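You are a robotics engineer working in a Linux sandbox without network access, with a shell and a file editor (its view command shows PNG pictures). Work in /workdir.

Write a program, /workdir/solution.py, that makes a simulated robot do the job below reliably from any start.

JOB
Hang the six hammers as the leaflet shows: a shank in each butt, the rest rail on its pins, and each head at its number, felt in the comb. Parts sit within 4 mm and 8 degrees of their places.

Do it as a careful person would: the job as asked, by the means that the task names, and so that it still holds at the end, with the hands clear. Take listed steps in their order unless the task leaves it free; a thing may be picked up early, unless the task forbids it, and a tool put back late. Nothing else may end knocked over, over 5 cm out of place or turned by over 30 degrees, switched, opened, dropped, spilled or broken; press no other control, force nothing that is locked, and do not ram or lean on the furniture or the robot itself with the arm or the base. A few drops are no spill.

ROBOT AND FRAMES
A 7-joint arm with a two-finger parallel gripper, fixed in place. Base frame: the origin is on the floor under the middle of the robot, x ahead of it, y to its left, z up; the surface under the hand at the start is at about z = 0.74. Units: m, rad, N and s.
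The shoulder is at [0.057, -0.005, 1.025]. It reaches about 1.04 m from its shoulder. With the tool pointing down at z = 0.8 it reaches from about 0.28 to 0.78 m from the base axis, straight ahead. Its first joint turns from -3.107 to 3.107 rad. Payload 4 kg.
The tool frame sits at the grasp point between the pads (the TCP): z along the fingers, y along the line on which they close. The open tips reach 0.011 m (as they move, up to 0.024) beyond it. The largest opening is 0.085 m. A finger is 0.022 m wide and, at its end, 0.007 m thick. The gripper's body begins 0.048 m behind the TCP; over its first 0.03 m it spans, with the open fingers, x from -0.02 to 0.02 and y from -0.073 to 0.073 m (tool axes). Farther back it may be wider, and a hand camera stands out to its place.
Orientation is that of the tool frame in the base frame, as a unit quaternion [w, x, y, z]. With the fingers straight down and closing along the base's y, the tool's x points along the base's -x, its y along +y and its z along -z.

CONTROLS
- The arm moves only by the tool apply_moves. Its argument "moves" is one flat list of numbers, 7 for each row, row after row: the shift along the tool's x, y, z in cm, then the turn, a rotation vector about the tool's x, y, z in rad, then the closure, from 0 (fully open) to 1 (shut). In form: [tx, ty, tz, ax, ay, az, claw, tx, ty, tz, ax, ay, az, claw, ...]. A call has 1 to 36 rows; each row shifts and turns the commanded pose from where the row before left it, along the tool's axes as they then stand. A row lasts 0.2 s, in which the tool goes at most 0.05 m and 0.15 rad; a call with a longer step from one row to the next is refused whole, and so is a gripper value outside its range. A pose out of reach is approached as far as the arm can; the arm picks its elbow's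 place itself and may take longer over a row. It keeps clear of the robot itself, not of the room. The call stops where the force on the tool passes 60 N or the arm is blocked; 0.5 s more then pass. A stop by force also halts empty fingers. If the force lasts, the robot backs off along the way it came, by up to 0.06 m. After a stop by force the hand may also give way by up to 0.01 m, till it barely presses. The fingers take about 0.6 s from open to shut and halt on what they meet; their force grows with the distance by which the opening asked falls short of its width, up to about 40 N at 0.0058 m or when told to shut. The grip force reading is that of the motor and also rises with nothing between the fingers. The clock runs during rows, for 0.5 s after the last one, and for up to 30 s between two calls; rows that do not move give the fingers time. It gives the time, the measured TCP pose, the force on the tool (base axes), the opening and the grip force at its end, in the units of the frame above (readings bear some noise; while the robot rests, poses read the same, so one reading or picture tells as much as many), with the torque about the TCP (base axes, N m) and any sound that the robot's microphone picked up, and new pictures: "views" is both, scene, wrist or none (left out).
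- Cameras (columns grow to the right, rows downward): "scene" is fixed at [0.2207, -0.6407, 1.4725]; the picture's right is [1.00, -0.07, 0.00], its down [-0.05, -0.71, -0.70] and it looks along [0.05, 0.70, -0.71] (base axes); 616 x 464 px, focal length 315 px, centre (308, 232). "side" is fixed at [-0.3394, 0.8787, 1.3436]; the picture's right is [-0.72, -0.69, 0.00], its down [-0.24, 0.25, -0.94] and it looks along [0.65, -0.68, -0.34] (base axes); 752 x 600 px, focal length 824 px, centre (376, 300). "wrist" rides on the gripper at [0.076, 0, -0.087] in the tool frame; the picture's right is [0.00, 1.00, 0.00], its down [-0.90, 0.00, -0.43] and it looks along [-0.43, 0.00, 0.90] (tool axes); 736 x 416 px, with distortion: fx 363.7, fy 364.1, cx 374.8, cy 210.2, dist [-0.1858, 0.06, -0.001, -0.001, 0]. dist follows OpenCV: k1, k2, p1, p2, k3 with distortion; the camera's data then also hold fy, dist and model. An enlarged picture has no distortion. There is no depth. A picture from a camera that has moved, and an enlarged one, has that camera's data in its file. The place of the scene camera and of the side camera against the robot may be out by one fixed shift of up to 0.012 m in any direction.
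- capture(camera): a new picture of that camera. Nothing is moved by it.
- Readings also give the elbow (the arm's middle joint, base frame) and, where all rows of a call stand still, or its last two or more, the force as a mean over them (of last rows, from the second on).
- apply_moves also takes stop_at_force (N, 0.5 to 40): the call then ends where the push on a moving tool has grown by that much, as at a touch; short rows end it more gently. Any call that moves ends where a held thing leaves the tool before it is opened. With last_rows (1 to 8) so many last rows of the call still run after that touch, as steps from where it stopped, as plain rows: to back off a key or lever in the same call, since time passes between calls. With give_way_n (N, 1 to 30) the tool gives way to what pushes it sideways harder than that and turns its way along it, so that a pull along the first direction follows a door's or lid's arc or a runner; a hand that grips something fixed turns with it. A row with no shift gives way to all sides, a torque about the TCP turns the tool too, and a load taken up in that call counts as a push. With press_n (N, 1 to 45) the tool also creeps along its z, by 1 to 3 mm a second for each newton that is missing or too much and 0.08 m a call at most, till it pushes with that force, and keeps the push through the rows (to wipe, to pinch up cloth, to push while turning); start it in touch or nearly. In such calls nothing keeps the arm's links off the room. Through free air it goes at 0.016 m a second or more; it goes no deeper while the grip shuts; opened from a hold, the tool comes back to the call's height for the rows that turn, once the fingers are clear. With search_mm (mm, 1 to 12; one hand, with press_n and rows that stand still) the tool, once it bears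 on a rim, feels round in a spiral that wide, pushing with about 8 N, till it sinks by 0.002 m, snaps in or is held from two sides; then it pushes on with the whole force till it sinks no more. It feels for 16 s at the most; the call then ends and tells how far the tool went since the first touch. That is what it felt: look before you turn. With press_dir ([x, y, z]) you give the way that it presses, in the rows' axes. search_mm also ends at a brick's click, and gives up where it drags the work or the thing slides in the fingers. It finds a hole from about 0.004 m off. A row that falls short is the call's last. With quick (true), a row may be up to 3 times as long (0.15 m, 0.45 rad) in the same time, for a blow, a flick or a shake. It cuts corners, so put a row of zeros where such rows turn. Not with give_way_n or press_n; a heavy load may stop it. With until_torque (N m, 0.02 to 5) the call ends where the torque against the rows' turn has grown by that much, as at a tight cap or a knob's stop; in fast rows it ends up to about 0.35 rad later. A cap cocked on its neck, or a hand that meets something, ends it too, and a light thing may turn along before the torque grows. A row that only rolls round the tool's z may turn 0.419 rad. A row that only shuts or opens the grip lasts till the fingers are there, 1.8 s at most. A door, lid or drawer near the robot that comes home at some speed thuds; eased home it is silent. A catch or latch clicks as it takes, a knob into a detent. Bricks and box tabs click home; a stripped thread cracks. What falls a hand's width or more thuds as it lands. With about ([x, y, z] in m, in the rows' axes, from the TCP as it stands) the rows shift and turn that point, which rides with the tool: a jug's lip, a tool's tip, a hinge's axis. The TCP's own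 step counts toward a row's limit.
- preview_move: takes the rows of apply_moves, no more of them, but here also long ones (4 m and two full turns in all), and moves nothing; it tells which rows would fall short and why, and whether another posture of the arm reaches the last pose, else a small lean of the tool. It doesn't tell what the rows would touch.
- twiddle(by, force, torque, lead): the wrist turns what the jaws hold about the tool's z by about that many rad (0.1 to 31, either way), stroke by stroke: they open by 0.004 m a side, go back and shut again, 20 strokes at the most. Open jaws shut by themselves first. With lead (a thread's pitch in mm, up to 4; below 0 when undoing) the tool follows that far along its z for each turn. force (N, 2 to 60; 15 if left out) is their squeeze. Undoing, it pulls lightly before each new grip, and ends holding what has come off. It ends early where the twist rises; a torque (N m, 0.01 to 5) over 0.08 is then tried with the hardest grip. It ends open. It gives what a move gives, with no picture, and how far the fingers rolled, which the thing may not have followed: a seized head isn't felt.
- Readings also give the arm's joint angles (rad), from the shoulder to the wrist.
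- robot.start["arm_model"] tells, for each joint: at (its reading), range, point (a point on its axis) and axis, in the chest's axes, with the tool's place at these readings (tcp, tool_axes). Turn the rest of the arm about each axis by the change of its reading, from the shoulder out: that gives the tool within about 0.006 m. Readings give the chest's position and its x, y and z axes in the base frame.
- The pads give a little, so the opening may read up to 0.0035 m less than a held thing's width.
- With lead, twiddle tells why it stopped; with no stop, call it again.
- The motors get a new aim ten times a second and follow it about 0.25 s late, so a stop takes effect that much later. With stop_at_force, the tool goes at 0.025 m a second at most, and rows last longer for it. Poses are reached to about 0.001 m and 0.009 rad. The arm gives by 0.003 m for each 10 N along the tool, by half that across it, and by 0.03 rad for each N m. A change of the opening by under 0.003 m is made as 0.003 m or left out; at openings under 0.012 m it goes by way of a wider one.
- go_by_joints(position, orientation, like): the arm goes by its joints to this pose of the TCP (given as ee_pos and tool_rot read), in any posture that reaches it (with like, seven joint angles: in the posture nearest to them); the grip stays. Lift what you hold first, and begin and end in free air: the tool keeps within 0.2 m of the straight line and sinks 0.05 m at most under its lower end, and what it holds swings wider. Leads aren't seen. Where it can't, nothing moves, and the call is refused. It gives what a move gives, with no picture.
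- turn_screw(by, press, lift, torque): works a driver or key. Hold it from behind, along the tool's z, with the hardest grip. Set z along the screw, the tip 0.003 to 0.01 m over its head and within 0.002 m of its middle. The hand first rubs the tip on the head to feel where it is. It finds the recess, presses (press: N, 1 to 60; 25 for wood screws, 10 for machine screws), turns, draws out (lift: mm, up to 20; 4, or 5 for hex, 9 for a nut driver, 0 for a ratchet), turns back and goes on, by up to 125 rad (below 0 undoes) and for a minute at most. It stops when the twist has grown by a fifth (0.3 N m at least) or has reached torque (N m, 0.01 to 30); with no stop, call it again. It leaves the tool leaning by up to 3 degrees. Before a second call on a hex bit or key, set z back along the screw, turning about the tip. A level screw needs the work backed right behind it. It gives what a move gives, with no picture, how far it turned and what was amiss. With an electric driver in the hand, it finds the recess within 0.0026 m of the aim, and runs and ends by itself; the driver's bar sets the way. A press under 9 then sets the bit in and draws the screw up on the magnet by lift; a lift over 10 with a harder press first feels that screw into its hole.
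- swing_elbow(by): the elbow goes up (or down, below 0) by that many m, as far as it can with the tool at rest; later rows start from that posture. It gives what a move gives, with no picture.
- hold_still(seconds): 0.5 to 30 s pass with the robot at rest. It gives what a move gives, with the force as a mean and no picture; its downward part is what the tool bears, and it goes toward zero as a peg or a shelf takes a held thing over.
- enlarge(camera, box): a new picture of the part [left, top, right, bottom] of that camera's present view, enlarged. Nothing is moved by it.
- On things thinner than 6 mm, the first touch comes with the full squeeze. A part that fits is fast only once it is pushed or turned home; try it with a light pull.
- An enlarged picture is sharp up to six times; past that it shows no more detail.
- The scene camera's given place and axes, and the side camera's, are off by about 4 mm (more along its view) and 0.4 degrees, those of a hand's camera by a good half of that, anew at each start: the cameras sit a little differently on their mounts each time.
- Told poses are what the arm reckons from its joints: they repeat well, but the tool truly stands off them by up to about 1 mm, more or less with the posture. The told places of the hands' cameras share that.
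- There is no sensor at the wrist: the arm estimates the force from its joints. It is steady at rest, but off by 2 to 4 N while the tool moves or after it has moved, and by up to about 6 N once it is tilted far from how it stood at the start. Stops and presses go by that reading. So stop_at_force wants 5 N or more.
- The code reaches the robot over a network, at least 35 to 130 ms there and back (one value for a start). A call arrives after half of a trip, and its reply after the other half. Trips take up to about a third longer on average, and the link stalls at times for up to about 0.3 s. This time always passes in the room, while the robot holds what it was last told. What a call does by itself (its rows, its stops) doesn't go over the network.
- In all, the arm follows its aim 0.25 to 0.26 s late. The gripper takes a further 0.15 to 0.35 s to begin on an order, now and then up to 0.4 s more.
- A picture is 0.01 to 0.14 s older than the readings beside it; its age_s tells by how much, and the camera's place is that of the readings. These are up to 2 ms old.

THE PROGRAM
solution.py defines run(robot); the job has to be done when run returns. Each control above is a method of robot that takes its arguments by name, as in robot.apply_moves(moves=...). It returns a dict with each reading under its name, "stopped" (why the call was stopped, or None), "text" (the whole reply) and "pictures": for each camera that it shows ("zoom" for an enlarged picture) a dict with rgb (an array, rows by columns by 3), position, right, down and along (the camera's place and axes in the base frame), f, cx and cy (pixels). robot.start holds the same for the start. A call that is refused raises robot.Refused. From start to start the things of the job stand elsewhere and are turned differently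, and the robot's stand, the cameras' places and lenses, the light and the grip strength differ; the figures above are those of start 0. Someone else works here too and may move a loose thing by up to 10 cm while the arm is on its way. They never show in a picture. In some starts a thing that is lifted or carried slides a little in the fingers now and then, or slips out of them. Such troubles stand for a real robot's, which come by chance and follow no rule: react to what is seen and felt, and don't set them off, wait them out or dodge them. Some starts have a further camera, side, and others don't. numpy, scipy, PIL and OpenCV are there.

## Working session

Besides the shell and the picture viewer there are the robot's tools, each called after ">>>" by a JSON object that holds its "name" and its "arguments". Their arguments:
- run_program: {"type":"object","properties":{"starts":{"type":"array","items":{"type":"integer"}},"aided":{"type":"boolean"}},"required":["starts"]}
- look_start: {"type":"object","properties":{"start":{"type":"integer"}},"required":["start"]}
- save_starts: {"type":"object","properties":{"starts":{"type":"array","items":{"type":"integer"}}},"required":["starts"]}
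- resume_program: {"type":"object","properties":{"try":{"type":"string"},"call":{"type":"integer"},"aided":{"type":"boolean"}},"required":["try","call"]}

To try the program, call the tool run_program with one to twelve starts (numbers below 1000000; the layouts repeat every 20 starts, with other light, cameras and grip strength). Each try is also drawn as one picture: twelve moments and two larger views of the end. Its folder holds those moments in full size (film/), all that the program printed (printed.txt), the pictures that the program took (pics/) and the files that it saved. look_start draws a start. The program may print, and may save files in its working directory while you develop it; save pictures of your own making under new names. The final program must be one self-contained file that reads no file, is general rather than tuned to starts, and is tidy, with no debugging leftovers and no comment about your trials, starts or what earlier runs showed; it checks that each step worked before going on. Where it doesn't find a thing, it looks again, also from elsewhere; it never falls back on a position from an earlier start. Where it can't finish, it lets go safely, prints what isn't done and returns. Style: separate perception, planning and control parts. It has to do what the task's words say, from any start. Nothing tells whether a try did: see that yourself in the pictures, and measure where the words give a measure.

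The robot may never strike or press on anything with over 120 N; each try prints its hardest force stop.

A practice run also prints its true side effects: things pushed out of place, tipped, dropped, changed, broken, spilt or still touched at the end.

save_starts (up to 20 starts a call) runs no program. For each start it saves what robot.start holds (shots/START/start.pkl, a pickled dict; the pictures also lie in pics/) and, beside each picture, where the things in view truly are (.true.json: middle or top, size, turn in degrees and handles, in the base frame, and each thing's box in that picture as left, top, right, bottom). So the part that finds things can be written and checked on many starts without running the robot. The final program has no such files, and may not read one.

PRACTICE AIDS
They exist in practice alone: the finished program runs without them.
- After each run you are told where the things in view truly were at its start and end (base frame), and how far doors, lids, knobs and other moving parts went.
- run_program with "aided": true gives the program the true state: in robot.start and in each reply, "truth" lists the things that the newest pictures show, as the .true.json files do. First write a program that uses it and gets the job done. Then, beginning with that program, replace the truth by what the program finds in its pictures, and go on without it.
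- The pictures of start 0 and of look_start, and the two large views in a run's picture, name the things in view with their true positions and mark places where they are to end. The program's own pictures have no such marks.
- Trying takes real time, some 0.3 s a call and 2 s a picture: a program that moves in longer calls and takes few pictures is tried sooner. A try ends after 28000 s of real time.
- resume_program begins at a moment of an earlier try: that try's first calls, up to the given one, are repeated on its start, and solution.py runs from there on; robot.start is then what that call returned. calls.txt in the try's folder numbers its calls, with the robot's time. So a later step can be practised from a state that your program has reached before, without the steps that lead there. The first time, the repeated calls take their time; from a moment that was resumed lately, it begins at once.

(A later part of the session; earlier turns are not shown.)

```bash
cd /workdir; cat src/b_vision.py
```

```text
# ======================================================================================
# Perception
# ======================================================================================

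class View:
    """A picture with its camera's pose and lens, and the things that may block the sight."""

    def __init__(self, picture, camera, blockers=(), slack=0.0):
        self.image = cv2.GaussianBlur(picture["rgb"].astype(np.float32), (0, 0), 0.8)
        self.size = np.array(self.image.shape[1::-1])
        self.camera, self.slack = camera, slack  # slack: how far the camera's pose may be out
        self.focal = np.array([picture["f"], picture.get("fy", picture["f"])])
        self.centre = np.array([picture["cx"], picture["cy"]]) - 0.5
        self.distortion = picture.get("dist")
        self.blockers = list(blockers)

    @property
    def eye(self):
        return self.camera[:3, 3]

    def project(self, points):
        local = mapped(inverse(self.camera), points)
        flat = local[..., :2] / np.maximum(local[..., 2:], 1e-3)
        if self.distortion is not None:
            k1, k2, p1, p2, k3 = self.distortion
            r2 = np.minimum((flat ** 2).sum(-1, keepdims=True), 3.0)
            radial = 1 + r2 * (k1 + r2 * (k2 + r2 * k3)) + 2 * (flat @ (p2, p1))[..., None]
            flat = flat * radial + r2 * (p2, p1)
        return flat * self.focal + self.centre

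    def shows(self, points, scenery=()):
        pixels = self.project(points)
        shown = ((pixels > 5) & (pixels < self.size - 6)).all(1)
        for thing in [*self.blockers, *scenery]:
            if shown.any() and len(thing.shape.solids):
                shown[shown] = ~thing.hides(points[shown], self.eye)
        return shown

    def sample(self, pixels, image=None):
        """The picture at a two-dimensional array of pixel positions."""
        pixels = pixels.astype(np.float32)
        source = self.image if image is None else image
        return cv2.remap(source, pixels[..., 0], pixels[..., 1], cv2.INTER_CUBIC,
                         borderMode=cv2.BORDER_REPLICATE)


def told_camera(picture):
    axes = np.column_stack([picture["right"], picture["down"], picture["along"]])
    return pose(1000 * np.array(picture["position"]), Rotation.from_matrix(axes).as_rotvec())


# ---- Fitting a model's edges to pictures ---------------------------------------------

class Outline:
    """The visible edge points of some things in one view."""

    def __init__(self, things, view, scenery):
        edges = np.vstack([thing.shape.edges for thing in things])
        points = np.vstack([thing.points() for thing in things])
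        tangents = np.vstack([thing.shape.edges[:, 3:6] @ thing.pose[:3, :3].T
                              for thing in things])
        normals = np.cross(tangents, unit(points - view.eye))
        points = points + unit(normals) * edges[:, 6:7]
        shown = length(normals) > 0.25
        shown[shown] = view.shows(points[shown], [*things, *scenery])
        self.view, self.points, self.weights = view, points[shown], edges[shown, 7]
        self.normals = unit(normals[shown])
        self.pixels = view.project(self.points)
        self.across = view.project(self.points + self.normals) - self.pixels
        self.along = unit(view.project(self.points + tangents[shown]) - self.pixels)
        self.scale = length(self.across)

    def contrast(self, offsets):
        """At these offsets across each edge: the relative change of colour per pixel, and
        how nearly that change runs straight across."""
        track = self.pixels[:, None] + self.across[:, None] * offsets[:, None]
        back, middle, ahead = (self.view.sample(track + k * self.along[:, None])
                               for k in (-2, 0, 2))
        colour = (back + middle + ahead) / 3
        across = length(np.gradient(colour, offsets, axis=1)) / self.scale[:, None]
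        lengthwise = length(ahead - back) / 4
        return across / (length(colour) + 50), ramp(lengthwise / (across + 1e-6), 0.6, 0.25)


class EdgeEvidence:
    """Where the pictures show edges near the model's, and how a small motion shifts those."""

    def __init__(self, outlines, frame, leeway):
        points = mapped(inverse(frame), np.vstack([o.points for o in outlines]))
        normals = np.vstack([o.normals for o in outlines]) @ frame[:3, :3]
        self.weights = np.concatenate([o.weights for o in outlines])
        self.pixel = 1 / np.concatenate([o.scale for o in outlines])
        self.slack = np.concatenate([np.full(len(o.points), o.view.slack) for o in outlines])
        self.jacobian = np.hstack([normals, np.cross(points, normals)])
        self.travel = np.percentile(length(self.jacobian * leeway), 90)
        fine, coarse = np.percentile(self.pixel, (25, 75))
        span = 1.2 * self.travel + max(1.5, 4 * coarse)
        self.offsets = np.linspace(-span, span, int(min(4 * span / fine, 300)))
        self.step = self.offsets[1] - self.offsets[0]
        contrast, straight = np.hstack([o.contrast(self.offsets) for o in outlines
                                        if len(o.points)])
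        before, after = np.roll(contrast, 1, 1), np.roll(contrast, -1, 1)
        is_peak = (contrast > before) & (contrast >= after)
        is_peak[:, [0, -1]] = False
        self.peaks = contrast * is_peak * straight
        self.strength = self.peaks ** 2 / (self.peaks ** 2 + 0.03 ** 2)
        curve = np.minimum(before - 2 * contrast + after, -1e-9)
        self.places = self.offsets + is_peak * self.step * (before - after) / (2 * curve)

    def support(self, motions):
        """For each motion, about how many edge points it lays on edges of the picture."""
        blur = max(self.travel / 12, np.median(self.pixel)) / self.step
        presence = np.minimum(2.5 * blur * gaussian_filter1d(self.strength, blur), 1)
        index = np.rint((motions @ self.jacobian.T - self.offsets[0]) / self.step).astype(int)
        rows = np.arange(len(presence))
        return presence[rows, index.clip(0, len(self.offsets) - 1)] @ self.weights

    def nearest(self, motion, band):
        """For each point the offset of its edge from the moved model, and its strength."""
        rows = np.arange(len(self.peaks))[:, None]
        expected = (self.jacobian @ motion)[:, None]
        half = int(2.5 * np.percentile(band, 75) / self.step) + 2
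        near = np.rint((expected - self.offsets[0]) / self.step).astype(int)
        near = (near + np.arange(-half, half + 1)).clip(0, len(self.offsets) - 1)
        miss = self.places[rows, near] - expected
        merit = np.sqrt(self.peaks[rows, near]) * np.exp(-0.5 * (miss / band[:, None]) ** 2)
        choice = merit.argmax(1)[:, None]
        return miss[rows, choice][:, 0], self.strength[rows, near[rows, choice]][:, 0]

    def refine(self, motion, so_far, doubt, tolerance):
        """Robust least squares on the nearest edges, held back by the doubt.

        Returns the motion and the weight of the edge points that it fits.
        """
        noise = np.hypot(tolerance + self.slack, 0.5 * self.pixel)
        for band in (4.0, 3.0, 2.0, 1.5, 1.5):
            miss, strength = self.nearest(motion, band * noise)
            weights = self.weights * strength / ((1 + (miss / (band * noise)) ** 2) * noise) ** 2
            normal = self.jacobian.T @ (self.jacobian * weights[:, None]) + np.diag(doubt ** -2.0)
            pull = self.jacobian.T @ (weights * miss) - (so_far + motion) / doubt ** 2
            motion = motion + np.linalg.solve(normal, pull)
        return motion, self.weights @ (strength * np.exp(-0.25 * (miss / noise) ** 2))


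def fit(things, views, scenery, doubt, axes=None, tolerance=0.25):
    """Fit things that move as one to the views.

    doubt holds the standard deviations of three shifts and three turns in the frame `axes`, or
    else in that of the first thing. Returns the first thing's fitted pose and the share of the
    visible model edges that the pictures bear out.
    """
    doubt, start = np.asarray(doubt, float), things[0].pose if axes is None else axes
    others = [thing for thing in scenery if thing not in things]
    scatter = np.random.default_rng(0).uniform(-1, 1, (4000, 6))
    total, frame, share = np.zeros(6), start, 0.0

    def strain(motion):
        return 0.5 * (((total + motion) / doubt) ** 2).sum(-1)

    for spread in (2.0, 0.8, 0.0):
        placed = [thing.at(frame @ inverse(start) @ thing.pose) for thing in things]
        outlines = [Outline(placed, view, others) for view in views]
        if sum(len(outline.points) for outline in outlines) < 12:
            return things[0].pose, 0.0
        evidence = EdgeEvidence(outlines, frame, spread * doubt)
        seeds = [np.zeros(6)]
        if spread:
            motions = scatter * spread * doubt
            seeds += list(motions[np.argsort(strain(motions) - evidence.support(motions))[:8]])
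        refined = [evidence.refine(seed, total, doubt, tolerance) for seed in seeds]
        motion, fitted = max(refined, key=lambda result: result[1] - strain(result[0]))
        total, share = total + motion, fitted / evidence.weights.sum()
        frame = start @ pose(total[:3], total[3:])
    return frame @ inverse(start) @ things[0].pose, float(share)


# ---- Finding things by colour --------------------------------------------------------

def tones(image):
    """Warmth, greenness and lightness, on a logarithmic scale."""
    red, green, blue = np.moveaxis(np.log(np.maximum(image, 0) + 6), -1, 0)
    return np.stack([red - blue, green - (red + blue) / 2, (red + green + blue) / 3], -1)


def table_tone(view):
    """The table is the coolest large surface in a wide view."""
    values = tones(view.image).reshape(-1, 3)
    values = values[values[:, 2] > np.percentile(values[:, 2], 30)]
    return np.median(values[values[:, 0] < np.percentile(values[:, 0], 20)], axis=0)


def colour_maps(view, table):
    """For each colour of the models, how well each pixel matches it, from 0 to 1."""
    warmth, green, light = np.moveaxis(tones(view.image) - table, -1, 0)
    cool = ramp(np.abs(warmth), 0.2, 0.08)
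    if (cool > 0.9).mean() > 0.05:
        light = light - np.median(light[cool > 0.9])
    warm = ramp(warmth, 0.15, 0.28)
    maps = {
        "table": cool * ramp(light, 0.45, 0.3),
        "pale": warm * ramp(green, 0.01, 0.035) * ramp(light, -0.9, -0.4),
        "dark": warm * ramp(green, 0.0, -0.025),
        "white": ramp(warmth, 0.35, 0.25) * ramp(light, 0.2, 0.4),
        "green": ramp(green - 0.3 * warmth, 0.08, 0.2),
    }
    return {name: values.astype(np.float32) for name, values in maps.items()}


def likely_places(shape, view, table, count, cell=5.0):
    """Poses on the table at which the shape's coloured spots match the view, with their
    scores (1 at the most), the best first."""
    xs, ys = np.arange(-100, 1150, cell), np.arange(-850, 850, cell)
    plan = np.stack(np.meshgrid(xs, ys, indexing="ij"), -1)
    maps, margin, layers = colour_maps(view, table), 40, []
    for colour, z, spots in shape.spots:
        points = np.dstack([plan, np.full(plan.shape[:2], TABLE_Z + z)])
        shown = view.shows(points.reshape(-1, 3)).reshape(plan.shape[:2])
        match = (2 * view.sample(view.project(points), maps[colour]).clip(0, 1) - 1) * shown
        layers.append((cv2.GaussianBlur(match, (0, 0), 0.8), spots))
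    rows, columns = len(xs) - 2 * margin, len(ys) - 2 * margin
    yaws = np.arange(0, 360, 4) * DEGREE
    scores = np.zeros((len(yaws), rows, columns), np.float32)
    for score, yaw in zip(scores, yaws):
        for match, spots in layers:
            for i, j in np.rint(spots @ turn(Z, yaw)[:2, :2].T / cell).astype(int) + margin:
                score += match[i:i + rows, j:j + columns]
    best = scores.max(0) / sum(len(spots) for _, spots in layers)
    best_yaw, places = scores.argmax(0), []
    for _ in range(count):
        i, j = np.unravel_index(best.argmax(), best.shape)
        place = pose((xs[i + margin], ys[j + margin], TABLE_Z), Z * yaws[best_yaw[i, j]])
        places.append((place, float(best[i, j])))
        best[max(i - 12, 0):i + 13, max(j - 12, 0):j + 13] = -np.inf
    return places


# ---- Reading the heads' numbers ------------------------------------------------------

def glyph(ink):
    """The ink of one digit, cropped, brought to a common size and to unit contrast."""
    ys, xs = np.nonzero(ink > (ink.max() + np.median(ink)) / 2)
    if len(ys) == 0:
        return np.zeros(16 * 24)
    crop = ink[ys.min():ys.max() + 1, xs.min():xs.max() + 1].astype(np.float32)
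    small = cv2.GaussianBlur(cv2.resize(crop, (16, 24), interpolation=cv2.INTER_AREA), (0, 0), 1)
    return unit((small - small.mean()).ravel())


def drawn_digit(number):
    sheet = np.zeros((120, 100), np.uint8)
    cv2.putText(sheet, str(number), (15, 95), cv2.FONT_HERSHEY_SIMPLEX, 3, 255, 13)
    if number == 1:
        cv2.line(sheet, (30, 95), (66, 95), 255, 11)
    return glyph(sheet)


def read_numbers(view, head_poses):
    """The number on each head's tail, and the likeness of the least clear one to its digit."""
    xs, ys = np.meshgrid(np.linspace(-4.4, 4.4, 36), np.linspace(15, -4, 76))
    patch = np.dstack([xs, ys, np.full(xs.shape, TAIL_HALF)])
    seen = [glyph(view.sample(view.project(mapped(where, patch)))[..., 2]) for where in head_poses]
    likeness = np.array(seen) @ np.array([drawn_digit(number) for number in range(1, 7)]).T
    rows, columns = linear_sum_assignment(-likeness)
    return [int(column) + 1 for column in columns], likeness[rows, columns].min()
```

```bash
cd /workdir; cat src/c_bench.py src/d_plan.py
```

```text
# ---- What is known of the things on the table ----------------------------------------

STANDING_DOUBT = np.array([3, 3, 1.2, 0.004, 0.004, 0.015])
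SPOTTED_DOUBT = np.array([7, 7, 1.5, 0.004, 0.004, 0.05])
CAMERA_DOUBT = np.array([9, 9, 9, 0.007, 0.007, 0.007])
GOOD_FIT, SURE_FIT = 0.42, 0.5

# How a part may shift in the fingers: slides (mm), swings (degrees) and the doubt of a swing.
Play = collections.namedtuple("Play", "slides swings swing_doubt")
SHANK_PLAY = Play((0, 7, 14, 21, 28), (0,), 0.018)
HEAD_PLAY = Play((0, 6), (0, 8, 16, 24), 0.06)
RAIL_PLAY = Play((0, 5), (0, 4, 8, 12), 0.03)


class Bench:
    """The things of the job and their poses, kept up to date from wrist pictures."""

    def __init__(self):
        self.jig = Thing("jig", jig_shape())
        self.stand = Thing("shank stand", stand_shape())
        self.rack = Thing("head rack", rack_shape())
        self.rail = Thing("rest rail", rail_shape())
        self.shanks = [Thing("shank", shank_shape(), shift(x, y, STAND_FLOOR_Z), self.stand)
                       for x, y in STAND_HOLES]
        self.heads = [Thing("head", head_shape(3), shift(x, RACK_PEG_Y, RACK_HEAD_Z), self.rack)
                      for x in SLOT_X]
        self.everything = [self.jig, self.stand, self.rack, self.rail, *self.shanks, *self.heads]
        self.missing = {self.jig, self.stand, self.rack, self.rail}
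        self.table = None

    def scenery(self):
        """The things whose places are known."""
        return [thing for thing in self.everything
                if thing not in self.missing and thing.carrier not in self.missing]

    def besides(self, part):
        return [thing for thing in self.scenery() if thing is not part]

    def loaded(self, thing):
        """A thing together with those of its parts that help to recognise it."""
        if thing is self.jig:
            return [thing]
        return [thing] + [part for part in self.everything if part.carrier is thing]

    def blockers(self, thing):
        return self.scenery() + [part for part in self.everything if part.carrier is thing]

    def track(self, thing, view, least=GOOD_FIT):
        """Refine the pose of a thing that stands on the table; False if it is not there."""
        where, share = fit(self.loaded(thing), [view], self.blockers(thing), STANDING_DOUBT)
        if share >= least:
            thing.pose = where
        return share >= least

    def guesses(self, thing, view):
        """Poses at which a wide view may show a thing that stands on the table, the best first."""
        if self.table is None:
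            self.table = table_tone(view)
        fits, lift = [], shift(z=RAIL_HALF * (thing is self.rail))
        for place, score in likely_places(thing.shape, view, self.table, 3):
            for flip in (0, np.pi) if score > 0.45 else ():
                thing.pose = place @ turn(Z, flip) @ lift
                fits.append(fit(self.loaded(thing), [view], self.blockers(thing), SPOTTED_DOUBT))
        fits.sort(key=lambda result: -result[1])
        return [where for where, share in fits[:2] if share > 0.33]

    def register(self, view, holder):
        """Correct the pose of a fixed camera by a known thing; False if it does not show."""
        seen, share = fit([holder], [view], self.scenery(), CAMERA_DOUBT, holder.pose @ shift(z=50))
        view.camera = holder.pose @ inverse(seen) @ view.camera
        return share >= GOOD_FIT

    def measure(self, part, views, doubt, about=ORIGIN):
        """Refine the pose of a part that has a little play; returns the share of fitted edges."""
        where, share = fit([part], views, self.scenery(), doubt, part.pose @ shift(*about), 0.15)
        if share >= 0.25:
            part.pose = where
        return share

    def measure_hold(self, part, views, play):
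        """Find how a part sits in the fingers, where its weight may have shifted it."""
        pads, scenery = part.carrier.pose @ shift(z=9), self.besides(part)
        across, middle = pads[:3, 1], pads[:3, 3]
        down = unit(across * across[2] - Z)
        swing_axis = across * np.sign(np.cross(Z, part.points().mean(0) - middle) @ across)
        fits = []
        for slide, swing in itertools.product(play.slides, play.swings):
            moved = shift(*slide * down) @ turn(swing_axis, swing * DEGREE, middle)
            shifted = part.at(moved @ part.pose)
            if not fits or shifted.distance_to([middle])[0] < 8:
                doubt = (0.8, 0.25, 2.5, 0.005, play.swing_doubt, 0.005)
                where, share = fit([shifted], views, scenery, doubt, moved @ pads, 0.15)
                fits.append((share - 0.08 * bool(fits), where))
        doubt = (0.3, 0.25, 0.4, 0.005, 0.3 * play.swing_doubt, 0.005)
        where, share = fit([part], views, scenery, doubt, pads, 0.15)
        share, part.pose = max([(share + 0.03, where), *fits], key=lambda result: result[0])
        return share

    def has_room(self, part, view, margin=25):
        """A test of poses: does the view show bare table all round the part's place there?"""
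        table = colour_maps(view, self.table)["table"]
        others = self.besides(part)
        around = margin * np.array([(0, 0, 0), (1, 0, 0), (-1, 0, 0), (0, 1, 0), (0, -1, 0)])

        def test(where):
            points = (part.at(where).points()[::5, None] + around).reshape(-1, 3)
            points[:, 2] = TABLE_Z
            bare = view.sample(view.project(points[None]), table)[0] > 0.5
            bare |= part.distance_to(points) < 15
            return (bare & view.shows(points, others)).mean() > 0.98

        return test

    def number_heads(self, view):
        """Read the numbers and sort the heads by them; False if they cannot be read."""
        numbers, likeness = read_numbers(view, [head.pose for head in self.heads])
        if likeness < 0.4:
            return False
        for head, number in zip(self.heads, numbers):
            head.name, head.shape = f"head {number}", head_shape(number)
        self.heads.sort(key=lambda head: head.name)
        return True

    def face_rail(self, view):
        """Settle which side of the lying rail bears the green cloth; False if neither shows it."""
        green, scores = colour_maps(view, self.table)["green"], []
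        xs, ys = np.meshgrid(np.linspace(-95, 95, 40), np.linspace(7, 15, 9))
        strip = np.dstack([xs, ys, np.full(xs.shape, 5.0)])
        options = [self.rail.pose @ turn(Z, flip) for flip in (0, np.pi)]
        for where in options:
            scores.append(view.sample(view.project(mapped(where, strip)), green).max(0).mean())
        self.rail.pose = options[int(np.argmax(scores))]
        return max(scores) > 0.3 + min(scores) and self.track(self.rail, view)


# ======================================================================================
# Planning
# ======================================================================================

SHOULDER = np.array([60.0, 0.0, 1025.0])
UPPER_ARM, FOREARM, WRIST_TO_TOOL = 420.8, 314.4, 309.5
EASY_REACH, FULL_REACH = 708.0, 730.0
SAFE_HEIGHT = 200.0  # over the table, for the lowest point of the hand and what it holds
WRIST = wrist_shape()

# Fingers down, closing along x, with the camera on the -y side.
HAND_DOWN = turn(unit(X - Y), np.pi)

SHANK_GRIP_Z, SHANK_OPENING, HEAD_OPENING, RAIL_OPENING = 85.0, 19.0, 19.0, 36.0
RAIL_GRIP_X = 99.0


def wrist_offset(tool):
    return tool[:3, 3] - WRIST_TO_TOOL * tool[:3, 2] - SHOULDER


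def stretch(tool):
    """The distance from shoulder to wrist that a tool pose asks for."""
    return length(wrist_offset(tool))


def wrist_roll(tool):
    """The angle of the last joint at a tool pose, with the elbow up."""
    span, outward = min(stretch(tool), FULL_REACH), unit(wrist_offset(tool))
    along = (UPPER_ARM ** 2 - FOREARM ** 2 + span ** 2) / (2 * span)
    rise = np.sqrt(max(UPPER_ARM ** 2 - along ** 2, 0))
    forearm = (span - along) * outward - rise * unit(Z - outward[2] * outward)
    return heading_of(forearm @ tool[:3, :3])


def twist_between(start, goal):
    """The part of the turn from one tool pose to another that is a roll about the fingers."""
    _, _, z, w = Rotation.from_matrix(start[:3, :3].T @ goal[:3, :3]).as_quat()
    return wrapped(2 * np.arctan2(z, w))


def feasible_twist(start, goal, last_joint):
    """The roll to the goal, the long way round if the last joint would else meet its stop."""
    twist = twist_between(start, goal)
    expected = last_joint + wrapped(wrist_roll(start) - last_joint) - twist
    expected += wrapped(wrist_roll(goal) - expected)
    slack = 0.3 if stretch(goal) < 640 else 0.04
    return twist + 2 * np.pi * np.sign(expected) * (abs(expected) > np.pi + slack)


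def between(start, goal, pivot, step, twist=None):
    """Tool poses from start to goal, on which the pivot (tool frame) moves in a straight line."""
    short = twist_between(start, goal)
    twist = short if twist is None else twist
    swing = rotvec_of(inverse(start) @ goal @ turn(Z, -short))
    first, last = mapped(start, pivot), mapped(goal, pivot)
    angle = np.hypot(length(swing), twist)
    count = int(max((length(last - first) + angle * length(pivot)) / step, angle / 0.14)) + 1
    poses = []
    for part in np.arange(1, count + 1) / count:
        turned = start @ pose(rotvec=part * swing) @ turn(Z, part * twist)
        poses.append(shift(*(first + part * (last - first) - mapped(turned, pivot))) @ turned)
    return poses


def leaned(tool, about, axis=None, reach=EASY_REACH + 8):
    """The tool pose, leant toward the robot about a point as little as brings it in reach."""
    axis = unit(np.cross(Z, about - SHOULDER)) if axis is None else axis
    if stretch(tool) <= reach:
        return tool
    options = [turn(axis, angle * DEGREE, about) @ tool
               for angle in sorted(range(-40, 41), key=abs)]
    return min(options, key=lambda option: max(stretch(option), reach))


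def raised(tool, outline):
    """The tool pose at which the outline (points in the tool frame) is at a safe height."""
    points = mapped(tool, outline)
    lift = shift(z=max(0.0, TABLE_Z + SAFE_HEIGHT - points[:, 2].min()))
    return leaned(lift @ tool, mapped(lift, points[points[:, 2].argmin()]))


def clearance(tool, opening, scenery):
    """The least distance of the hand from the table and from the scenery."""
    hand = [Thing("gripper", gripper_shape(round(opening)), tool), Thing("wrist", WRIST, tool)]
    points = np.vstack([part.points() for part in hand])
    low, high = points.min(0) - 15, points.max(0) + 15
    gaps = [points[:, 2].min() - TABLE_Z + 4]
    for thing in scenery:
        near = thing.points()
        near = near[((near > low) & (near < high)).all(1)]
        if len(near):
            level = points[points[:, 2] < near[:, 2].max() + 15]
            gaps.append(thing.distance_to(level).min(initial=15))
            gaps += [part.distance_to(near).min() for part in hand]
    return min(gaps)


def pinch(point, pitch, depth):
    """A grip from above that puts the tool's axis, depth along it, at the point.

    With a positive pitch the hand leans to the camera's side.
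    """
    return shift(*point) @ turn(X, pitch) @ HAND_DOWN @ shift(z=-depth)


def shank_grip(pitch):
    return pinch((0, 0, SHANK_GRIP_Z), pitch, 9.0)


def head_grip(pitch):
    return pinch((0, 2, 0), pitch, 9.0)


def rail_grip(end, pitch, offset=RAIL_GRIP_X):
    """A grip toward one end of the rail, with the camera on the side of that end."""
    tip = (end * offset, 1.9, 2 - RAIL_HALF + PAD_HALF_WIDTH * np.sin(abs(pitch)))
    return shift(*tip) @ turn(Z, end * np.pi / 2) @ pinch(ORIGIN, pitch, fingertip_depth(20))


def strain_of(tools):
    """The cost of the longest reach among some tool poses."""
    longest = max(stretch(tool) for tool in tools)
    return np.inf if longest > FULL_REACH else 0.5 * max(0.0, longest - EASY_REACH)


def cheapest(options, cost, acceptable):
    """The option of least finite cost among the acceptable ones, or None."""
    ranked = sorted((cost(option), index) for index, option in enumerate(options))
    return next((options[index] for price, index in ranked
                 if np.isfinite(price) and acceptable(options[index])), None)


def upright_grip(grip_at, places, opening, scenery):
    """The least pitched grip with which the hand reaches all of a part's places and fits there."""
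    def cost(pitch):
        return abs(pitch) + strain_of([place @ grip_at(pitch * DEGREE) for place in places])

    def acceptable(pitch):
        return all(clearance(place @ grip_at(pitch * DEGREE), opening, scenery) > 1
                   for place in places)

    pitch = cheapest(range(-30, 46, 2), cost, acceptable)
    return None if pitch is None else grip_at(pitch * DEGREE)


def plan_rail(lying, seat, scenery):
    """The grip for the rail, and the pose on the pins at which to let go of it, or None."""
    def poses(option):
        end, pitch, roll = option
        return rail_grip(end, pitch * DEGREE), seat @ shift(z=7) @ turn(X, roll * DEGREE)

    def cost(option):
        grip, release = poses(option)
        tools = [shift(z=25) @ lying @ grip, shift(z=16) @ release @ grip]
        nearness = length(mapped(seat, grip[:3, 3])[:2]) / 50
        return abs(option[1] - 15) / 5 + 2 * abs(option[2]) + nearness + strain_of(tools)

    def acceptable(option):
        grip, release = poses(option)
        return (clearance(lying @ grip, RAIL_OPENING, scenery) > 2
                and clearance(release @ grip, 27, scenery) > 1)

    options = list(itertools.product((-1, 1), range(0, 41, 5), range(-8, 9, 2)))
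    option = cheapest(options, cost, acceptable)
    return None if option is None else poses(option)


def plan_rail_shift(lying, seat, scenery, has_room):
    """A grip, and a better place on the table for a rail that cannot be hung from where it is."""
    inward = np.r_[-unit(lying[:2, 3]), 0]
    grips = [rail_grip(end, pitch * DEGREE, offset)
             for end in (-1, 1) for pitch in (0, 15, 30) for offset in (0, 50, RAIL_GRIP_X)]
    moves = list(itertools.product((0, 60, 120, 180), range(-180, 180, 30)))
    final = min((rail_grip(end, 15 * DEGREE) for end in (-1, 1)),
                key=lambda grip: stretch(seat @ grip))

    def place(move):
        return shift(*move[0] * inward) @ lying @ turn(Z, move[1] * DEGREE)

    def cost(option):
        grip, move = option
        tools = [shift(z=25) @ tool for tool in (lying @ grip, place(move) @ grip)]
        return (move[0] / 30 + abs(move[1]) / 30 + abs(grip[0, 3]) / 20 + strain_of(tools)
                + strain_of([shift(z=60) @ place(move) @ final]))

    def acceptable(option):
        grip, move = option
        return (has_room(place(move)) and plan_rail(place(move), seat, scenery) is not None
                and all(clearance(where @ grip, RAIL_OPENING, scenery) > 1
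                        for where in (lying, place(move))))

    option = cheapest(list(itertools.product(grips, moves)), cost, acceptable)
    return None if option is None else (option[0], place(option[1]))


def viewpoint(target, distance, mount, heading):
    """A tool pose from which the camera sees the target, clear of the fingers."""
    tool = turn(Z, heading - np.pi / 2) @ HAND_DOWN
    sight = tool[:3, :3] @ unit(Z - 0.3 * X)
    tool = shift(*(target - distance * sight - mapped(tool, mount[:3, 3]))) @ tool
    return leaned(tool, target)
```

```bash
cd /workdir; cat src/e_control.py src/f_job.py
```

```text
# ======================================================================================
# Control
# ======================================================================================

FAST, BRISK, SLOW, CREEP = 45.0, 20.0, 5.0, 2.0  # mm in each row of 0.2 s
TOUCH, LIGHT_TOUCH = 12.0, 8.0  # N


class Setback(Exception):
    """A step did not work out; it may be tried again."""


class Dropped(Setback):
    """The held part has left the fingers."""


class Arm:
    """Moves the hand, works the gripper and takes wrist pictures."""

    def __init__(self, robot):
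        self.robot = robot
        self.hand = Thing("hand", None)
        self.held, self.claw = None, 0.0
        self._note(robot.start)
        self.mount = inverse(self.pose) @ told_camera(robot.start["pictures"]["wrist"])

    @property
    def pose(self):
        return self.hand.pose

    def _note(self, reply):
        w, x, y, z = reply["tool_rot"]
        self.hand.pose = pose(1000 * np.array(reply["ee_pos"]),
                              Rotation.from_quat([x, y, z, w]).as_rotvec())
        self.opening = float(np.clip(1000 * reply["opening"], 0, FULL_OPENING))
        self.hand.shape = gripper_shape(round(self.opening))
        self.joints = reply["joint angles"]
        self.force = np.array(reply["ft_force"])

    def _send(self, rows, **options):
        """Run the rows; False if the robot cut them short."""
        for first in range(0, len(rows), 36):
            moves = [float(value) for row in rows[first:first + 36] for value in (*row, self.claw)]
            reply = self.robot.apply_moves(moves=moves, views="none", **options)
            self._note(reply)
            if self.held is not None and self.opening < 2.5:
                raise Dropped(f"the {self.held.name} slipped out of the fingers")
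            if reply["stopped"]:
                return False
        return True

    def follow(self, poses, guard=None):
        """Pass through closely spaced poses; with guard (N), only until something is touched."""
        steps = [inverse(a) @ b for a, b in zip([self.pose, *poses], poses)]
        rows = [(*step[:3, 3] / 10, *rotvec_of(step)) for step in steps] + [(0,) * 6]
        return self._send(rows, **({} if guard is None else {"stop_at_force": guard}))

    def move(self, goal, step=BRISK, guard=None, pivot=ORIGIN):
        return self.follow(between(self.pose, goal, pivot, step), guard)

    def nudge(self, offset, step=SLOW, guard=None):
        return self.move(shift(*offset) @ self.pose, step, guard)

    def settle(self, goal, step=SLOW, guard=None, tolerance=0.65):
        """Move to a near goal and work off the error that the joints leave."""
        free = self.move(goal, step, guard)
        for _ in range(4):
            error = goal[:3, 3] - self.pose[:3, 3]
            if not free or max(length(error[:2]), abs(error[2]) / 2) < tolerance:
                break
            free = self.nudge(0.7 * error, SLOW, guard)
        return free

    def outline(self):
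        """The lowest points of the hand and of what it holds, in the tool frame."""
        points = self.hand.shape.edges[:, :3]
        if self.held is None:
            return points
        return np.vstack([points, mapped(self.held.local, self.held.shape.edges[:, :3])])

    def travel(self, goal):
        """Go to a pose in free air by way of the safe height."""
        outline = self.outline()
        pivot = ORIGIN if self.held is None else self.held.local[:3, 3]
        up, over = raised(self.pose, outline), raised(goal, outline)
        twist = feasible_twist(self.pose, goal, self.joints[6])
        twist += wrapped(twist_between(up, over) - twist)
        path = between(self.pose, up, pivot, FAST) + between(up, over, pivot, FAST, twist)
        if not self.follow(path + between(over, goal, pivot, FAST)):
            raise Setback("the arm was stopped on its way")
        error = inverse(self.pose) @ goal
        if length(error[:3, 3]) > 3 or length(rotvec_of(error)) > 0.02:
            self.move(goal)

    def open(self, width):
        self.held, self.claw = None, 1 - width / FULL_OPENING
        self._send([(0,) * 6] * 2)

    def close(self):
        self.claw = 1.0
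        self._send([(0,) * 6] * 2)

    def _picture(self, name, camera, points, margin):
        if points is None:
            return self.robot.capture(camera=name)["pictures"][name]
        whole = View(self.robot.start["pictures"][name], camera)
        pixels = whole.project(points).clip(0, whole.size)
        low, high = pixels.min(0) - margin, pixels.max(0) + margin
        half = whole.size / 2 * np.clip(((high - low) / whole.size).max(), 1 / 6, 1)
        centre = ((low + high) / 2).clip(half, whole.size - half)
        box = [float(value) for value in (*(centre - half), *(centre + half))]
        return self.robot.enlarge(camera=name, box=box)["pictures"]["zoom"]

    def look(self, points=None, margin=40):
        """A wrist picture: the whole of it, or enlarged to frame the points."""
        camera = self.pose @ self.mount
        return View(self._picture("wrist", camera, points, margin), camera, [self.hand])

    def look_from_aside(self, points):
        """A picture of the scene camera, enlarged to frame the points."""
        camera = told_camera(self.robot.start["pictures"]["scene"])
        return View(self._picture("scene", camera, points, 5), camera,
                    [self.hand, Thing("wrist", WRIST, self.pose)], slack=0.3)

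    def calibrate(self):
        """Find how the camera truly sits against the fingers."""
        pads = Thing("pads", pads_shape(self.opening), self.pose)
        view = self.look(pads.points(), margin=12)
        view.blockers = []
        seen, share = fit([pads], [view], [], (1.8, 1.8, 1.8, 0.002, 0.002, 0.002), tolerance=0.08)
        if share > 0.5:
            self.mount = inverse(seen) @ view.camera
        return share > 0.5



# ======================================================================================
# The job
# ======================================================================================

TRIES = 5


class Handler:
    """Looking for parts, picking them up and steering them: what all of the steps share."""

    def __init__(self, robot):
        self.arm, self.bench = Arm(robot), Bench()
        self.pick_pose = None

    def look_from_above(self, target, distance, heading=None):
        if heading is None:
            heading = heading_of(target) + 0.3 * np.sign(self.arm.joints[6])
        self.arm.travel(viewpoint(target, distance, self.arm.mount, heading))
        return self.arm.look()

    def find(self, things):
        """Look over the table until all of the things are found."""
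        bench = self.bench
        known = [thing.pose[:3, 3] for thing in things if thing not in bench.missing]
        bench.missing.update(things)
        sweep = [mapped(turn(Z, bearing * DEGREE), (radius, 0, TABLE_Z))
                 for radius in (570, 440, 700) for bearing in (3, 40, -35, 75, -70)]
        for target in known + sweep:
            view = self.look_from_above(target, 550, heading_of(target))
            for thing in things:
                for guess in bench.guesses(thing, view) if thing in bench.missing else ():
                    thing.pose = guess
                    if bench.track(thing, self.arm.look(thing.points(), 15), SURE_FIT):
                        bench.missing.discard(thing)
                        break
            if not bench.missing.intersection(things):
                return
        lost = ", ".join(thing.name for thing in things if thing in bench.missing)
        raise Setback(f"cannot find the {lost}")

    def come_to(self, holder, station, focus=None):
        """Go to station(), a tool pose by the holder, and see that the holder is still there."""
        for _ in range(3):
            self.arm.travel(station())
            view = self.arm.look(None if focus is None else focus())
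            if self.bench.track(holder, view):
                return view
            self.find([holder])
        raise Setback(f"cannot make out the {holder.name}")

    def seize(self, part, grip, width):
        """Go down over a part, shut the fingers and check that they hold it."""
        arm = self.arm
        goal = part.pose @ grip
        lowest = mapped(goal, gripper_shape(round(width)).edges[:, :3])[:, 2].min()
        goal = shift(z=max(0.0, TABLE_Z + 1 - lowest)) @ goal
        grip = inverse(part.pose) @ goal
        above = shift(z=arm.pose[2, 3] - goal[2, 3]) @ goal
        if not (arm.settle(above, tolerance=0.8) and arm.move(goal, SLOW, TOUCH)):
            arm.move(above)
            raise Setback(f"something is in the way of the {part.name}")
        arm.settle(goal, guard=TOUCH, tolerance=0.8)
        before = arm.opening
        arm.close()
        if abs(arm.opening - width) > 2.2:
            arm.open(before)
            arm.move(above)
            raise Setback(f"the fingers missed the {part.name}")
        part.hand_to(arm.hand)
        part.local = squared_in_fingers(part.local, inverse(grip))
        arm.held, self.pick_pose = part, arm.pose

    def both_views(self, part, holder, points=None, margin=40, wrist=None):
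        """Pictures of a part by its holder: from the wrist and, if they show there, from aside."""
        wrist = wrist or self.arm.look(points, margin)
        if margin > 20:
            self.bench.track(holder, wrist)
        aside = self.arm.look_from_aside(np.vstack([part.points(), holder.points()]))
        return [wrist, aside] if self.bench.register(aside, holder) else [wrist]

    def goal_for(self, place, key=ORIGIN):
        """The tool pose that puts the held part at a place, tilted about its key point if
        the arm is too short for that."""
        goal = place @ inverse(self.arm.held.local)
        return leaned(goal, mapped(place, key), place[:3, 0], FULL_REACH + 1)

    def align(self, place, keys, measure, tolerance):
        """Steer the held part to place() by pictures, till its key points are there."""
        arm = self.arm
        for attempt in range(5):
            measure()
            error = mapped(place(), keys) - mapped(arm.held.pose, keys)
            if length(error[:, :2]).max() < tolerance * (1 + attempt / 8):
                return
            arm.settle(self.goal_for(place(), np.mean(keys, axis=0)), guard=TOUCH)

    def lower_into(self, seat, depth):
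        """Lower the held part till it bears; raise a Setback unless that is at its seat."""
        arm, part = self.arm, self.arm.held
        arm.nudge(-(depth + 11) * Z, CREEP, LIGHT_TOUCH)
        height = (inverse(seat) @ part.pose)[2, 3]
        if abs(height) > 3.2:
            arm.nudge((depth - height + 4) * Z)
            raise Setback(f"the {part.name} does not go home")

    def let_go(self, carrier, width, rise):
        self.arm.held.hand_to(carrier)
        self.arm.open(width)
        self.arm.nudge(rise * Z, SLOW, TOUCH)


class Job(Handler):
    """The steps of the leaflet, each checked before the next."""

    def __init__(self, robot):
        super().__init__(robot)
        self.hung_shanks = {}
        self.rail_release = None

    def survey(self):
        arm, bench = self.arm, self.bench
        arm.open(40)
        arm.calibrate()
        self.find([bench.jig, bench.stand, bench.rack, bench.rail])

    # ---- Shanks ----------------------------------------------------------------------

    def butt(self, slot, lift=0.0):
        return self.bench.jig.pose @ shift(SLOT_X[slot], BORE_Y, BORE_FLOOR_Z + lift)

    def fetch_shank(self, slot):
        arm, bench = self.arm, self.bench
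        shank = min((part for part in bench.shanks if part.carrier is bench.stand),
                    key=lambda part: length(part.pose[:2, 3]))
        seat = self.butt(slot)
        grip = upright_grip(shank_grip, [seat, self.butt(slot, 22)], 16, bench.besides(shank))
        if grip is None:
            raise Setback("the jig is out of reach")

        def station():
            bearing = heading_of(shank.pose[:3, 3] - SHOULDER) - heading_of(seat[:3, 3] - SHOULDER)
            facing = heading_of(seat[:3, 0]) + bearing
            shank.pose = shank.pose @ turn(Z, facing - heading_of(shank.pose[:3, 0]))
            return shift(z=50) @ shank.pose @ grip

        arm.open(SHANK_OPENING)
        view = self.come_to(bench.stand, station, bench.stand.points)
        bench.measure(shank, [view], (0.3, 0.3, 0.3, 0.02, 0.02, 1e-4), (0, 0, 12))
        self.seize(shank, grip, 2 * SHANK_RADIUS)
        shank.shape = held_shank_shape()
        arm.nudge(28 * Z, SLOW, TOUCH)

    def place_shank(self, slot):
        arm, bench, shank = self.arm, self.bench, self.arm.held
        hover = BORE_MOUTH_Z - BORE_FLOOR_Z + 3

        def measure():
            views = self.both_views(shank, bench.jig, shank.points())
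            bench.measure_hold(shank, views, SHANK_PLAY)

        self.come_to(bench.jig, lambda: raised(self.goal_for(self.butt(slot)), arm.outline()))
        measure()
        arm.move(self.goal_for(self.butt(slot, hover + 28)), pivot=shank.local[:3, 3])
        measure()
        arm.settle(self.goal_for(self.butt(slot, hover)), guard=TOUCH)
        self.align(lambda: self.butt(slot, hover), [ORIGIN], measure, 0.8)
        self.lower_into(self.butt(slot), hover)
        self.let_go(bench.jig, 16, 44)
        shank.pose, shank.shape = self.butt(slot), shank_shape()
        views = self.both_views(shank, bench.jig, shank.points())
        bench.measure(shank, views, (0.2, 0.2, 1.5, 0.012, 0.012, 1e-4), (0, 0, 8))
        self.hung_shanks[slot] = shank

    # ---- Rail ------------------------------------------------------------------------

    def pins(self):
        return self.bench.jig.pose @ shift(0, PIN_Y, CHEEK_TOP_Z + RAIL_HALF)

    def seize_rail(self, grip):
        rail = self.bench.rail
        self.come_to(rail, lambda: shift(z=25) @ rail.pose @ grip)
        self.seize(rail, grip, 19.7)
        self.arm.nudge(20 * Z)

    def shift_rail(self):
        """Lay the rail down where the hand can take it by the right end."""
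        arm, bench, rail = self.arm, self.bench, self.bench.rail
        view = self.look_from_above(rail.pose[:3, 3] * (0.9, 0.9, 1), 450)
        plan = plan_rail_shift(rail.pose, self.pins(), bench.besides(rail),
                               bench.has_room(rail, view))
        if plan is None:
            raise Setback("the rail is out of reach")
        grip, place = plan
        self.seize_rail(grip)
        arm.travel(self.goal_for(shift(z=25) @ place))
        arm.move(self.goal_for(shift(z=-1) @ place), SLOW, TOUCH)
        self.let_go(None, RAIL_OPENING, 30)
        rail.pose = place

    def fetch_rail(self):
        arm, bench, rail = self.arm, self.bench, self.bench.rail
        arm.open(RAIL_OPENING)
        for _ in range(4):
            if not bench.face_rail(self.look_from_above(rail.pose[:3, 3], 330)):
                self.find([rail])
            elif plan := plan_rail(rail.pose, self.pins(), bench.besides(rail)):
                break
            else:
                self.shift_rail()
        else:
            raise Setback("cannot make out the rail")
        grip, self.rail_release = plan[0], inverse(self.pins()) @ plan[1]
        self.seize_rail(grip)
        aside = np.r_[500 * unit(self.pins()[:2, 3]), TABLE_Z + SAFE_HEIGHT + 25]
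        for facing in (rail.pose, plan[1]):
            arm.travel(self.goal_for(pose(aside, rotvec_of(facing))))

    def place_rail(self):
        arm, bench, rail = self.arm, self.bench, self.bench.rail

        def place(lift, standoff=0.0):
            return self.pins() @ shift(0, -standoff, lift) @ self.rail_release

        def station():
            high = place(76, 7)
            return leaned(self.goal_for(high), high[:3, 3], high[:3, 0])

        def measure(wrist=None):
            bench.measure_hold(rail, self.both_views(rail, bench.jig, wrist=wrist), RAIL_PLAY)

        measure(self.come_to(bench.jig, station))
        arm.move(self.goal_for(place(30, 6)), SLOW, TOUCH, rail.local[:3, 3])
        measure()
        arm.settle(self.goal_for(place(17)), guard=TOUCH)
        holes = [(x, 0, -RAIL_HALF) for x in both(PIN_X)]
        self.align(lambda: place(17), holes, measure, 0.8)
        arm.nudge(-17 * Z, CREEP, TOUCH)
        measure()
        self.let_go(bench.jig, 27, 30)
        rail.pose = self.pins()
        bench.measure(rail, self.both_views(rail, bench.jig), (0.5, 0.5, 3, 0.01, 0.02, 0.003))

    # ---- Heads -----------------------------------------------------------------------

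    def read_heads(self):
        arm, bench = self.arm, self.bench
        rack = bench.rack
        for distance in (240, 300, 200):
            view = self.come_to(rack, lambda: viewpoint(mapped(rack.pose, (0, -5, 40)), distance,
                                                        arm.mount, heading_of(rack.pose[:3, 1])),
                                rack.points)
            if bench.number_heads(view):
                return
        raise Setback("cannot read the heads' numbers")

    def shank_top(self, slot, lift=0.0, back=0.0):
        """The pose of a head that hangs on this shank."""
        x, y, _ = mapped(self.hung_shanks[slot].local, (0, 0, SHANK_LENGTH))
        return self.bench.jig.pose @ shift(x, y + back, HUNG_HEAD_Z + lift)

    def fetch_head(self, slot):
        arm, bench, head = self.arm, self.bench, self.bench.heads[slot]
        places = [head.pose, self.shank_top(slot), self.shank_top(slot, 12)]
        grip = upright_grip(head_grip, places, 18, bench.besides(head))
        if grip is None:
            raise Setback("the jig is out of reach")
        arm.open(HEAD_OPENING)
        view = self.come_to(bench.rack, lambda: shift(z=38) @ head.pose @ grip,
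                            lambda: mapped(head.pose, [(-60, -30, -20), (60, 50, 10)]))
        bench.measure(head, [view], (0.4, 0.4, 0.3, 0.015, 0.015, 0.03))
        self.seize(head, grip, 2 * TAIL_HALF)
        head.shape = held_head_shape(slot + 1)
        arm.nudge(22 * Z, SLOW, TOUCH)

    def place_head(self, slot):
        arm, bench = self.arm, self.bench
        head, shank = bench.heads[slot], self.hung_shanks[slot]
        entry, mouth = BORE_FLOOR_Z + SHANK_LENGTH + TAIL_HALF - HUNG_HEAD_Z, -TAIL_HALF * Z

        def goal(lift, back=0.0):
            return self.goal_for(self.shank_top(slot, entry + lift, back), mouth)

        def measure():
            points = np.vstack([head.points(), mapped(shank.pose, [(0, 0, 90)])])
            bench.measure_hold(head, self.both_views(head, bench.jig, points, 8), HEAD_PLAY)

        back = max(0.0, 2 - 35 * head.local[2, 1])
        self.come_to(bench.jig, lambda: leaned(goal(33, back), self.shank_top(slot, 40)[:3, 3]))
        arm.move(goal(26, back))
        views = self.both_views(head, bench.jig, np.vstack([head.points(), shank.points()]))
        shank.pose = self.butt(slot)
        bench.measure(shank, views, (0.15, 0.15, 0.2, 0.012, 0.012, 1e-4), (0, 0, 8))
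        bench.measure_hold(head, views, HEAD_PLAY)
        arm.move(goal(8), SLOW, TOUCH)
        arm.settle(goal(2.5), guard=TOUCH, tolerance=0.5)
        self.align(lambda: self.shank_top(slot, entry + 2.5), [mouth], measure, 0.6)
        self.lower_into(self.shank_top(slot), entry + 2.5)
        self.let_go(bench.jig, 18, 36)
        head.pose, head.shape = self.shank_top(slot), head_shape(slot + 1)
        views = self.both_views(head, bench.jig, np.vstack([head.points(), shank.points()]))
        bench.measure(head, views, (1, 1, 1.5, 0.03, 0.02, 0.03))

    # ---- The whole -------------------------------------------------------------------

    def hang(self, fetch, place, *slot):
        """Fetch a part and place it, again after a setback."""
        for tries_left in reversed(range(TRIES)):
            try:
                if self.arm.held is None:
                    fetch(*slot)
                return place(*slot)
            except Dropped:
                raise
            except Setback:
                if not tries_left:
                    raise

    def work(self):
        self.survey()
        for slot in range(6):
            self.hang(self.fetch_shank, self.place_shank, slot)
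        self.hang(self.fetch_rail, self.place_rail)
        self.read_heads()
        for slot in range(6):
            self.hang(self.fetch_head, self.place_head, slot)
        self.look_from_above(self.bench.jig.pose[:3, 3], 450)


def squared_in_fingers(seen, planned):
    """A part's pose in the tool frame once the shut pads have centred and squared it."""
    error = seen @ inverse(planned)
    x, _, z = error[:3, 3]
    return pose((x, 0, z), Y * rotvec_of(error)[1]) @ planned


def run(robot):
    Job(robot).work()
```

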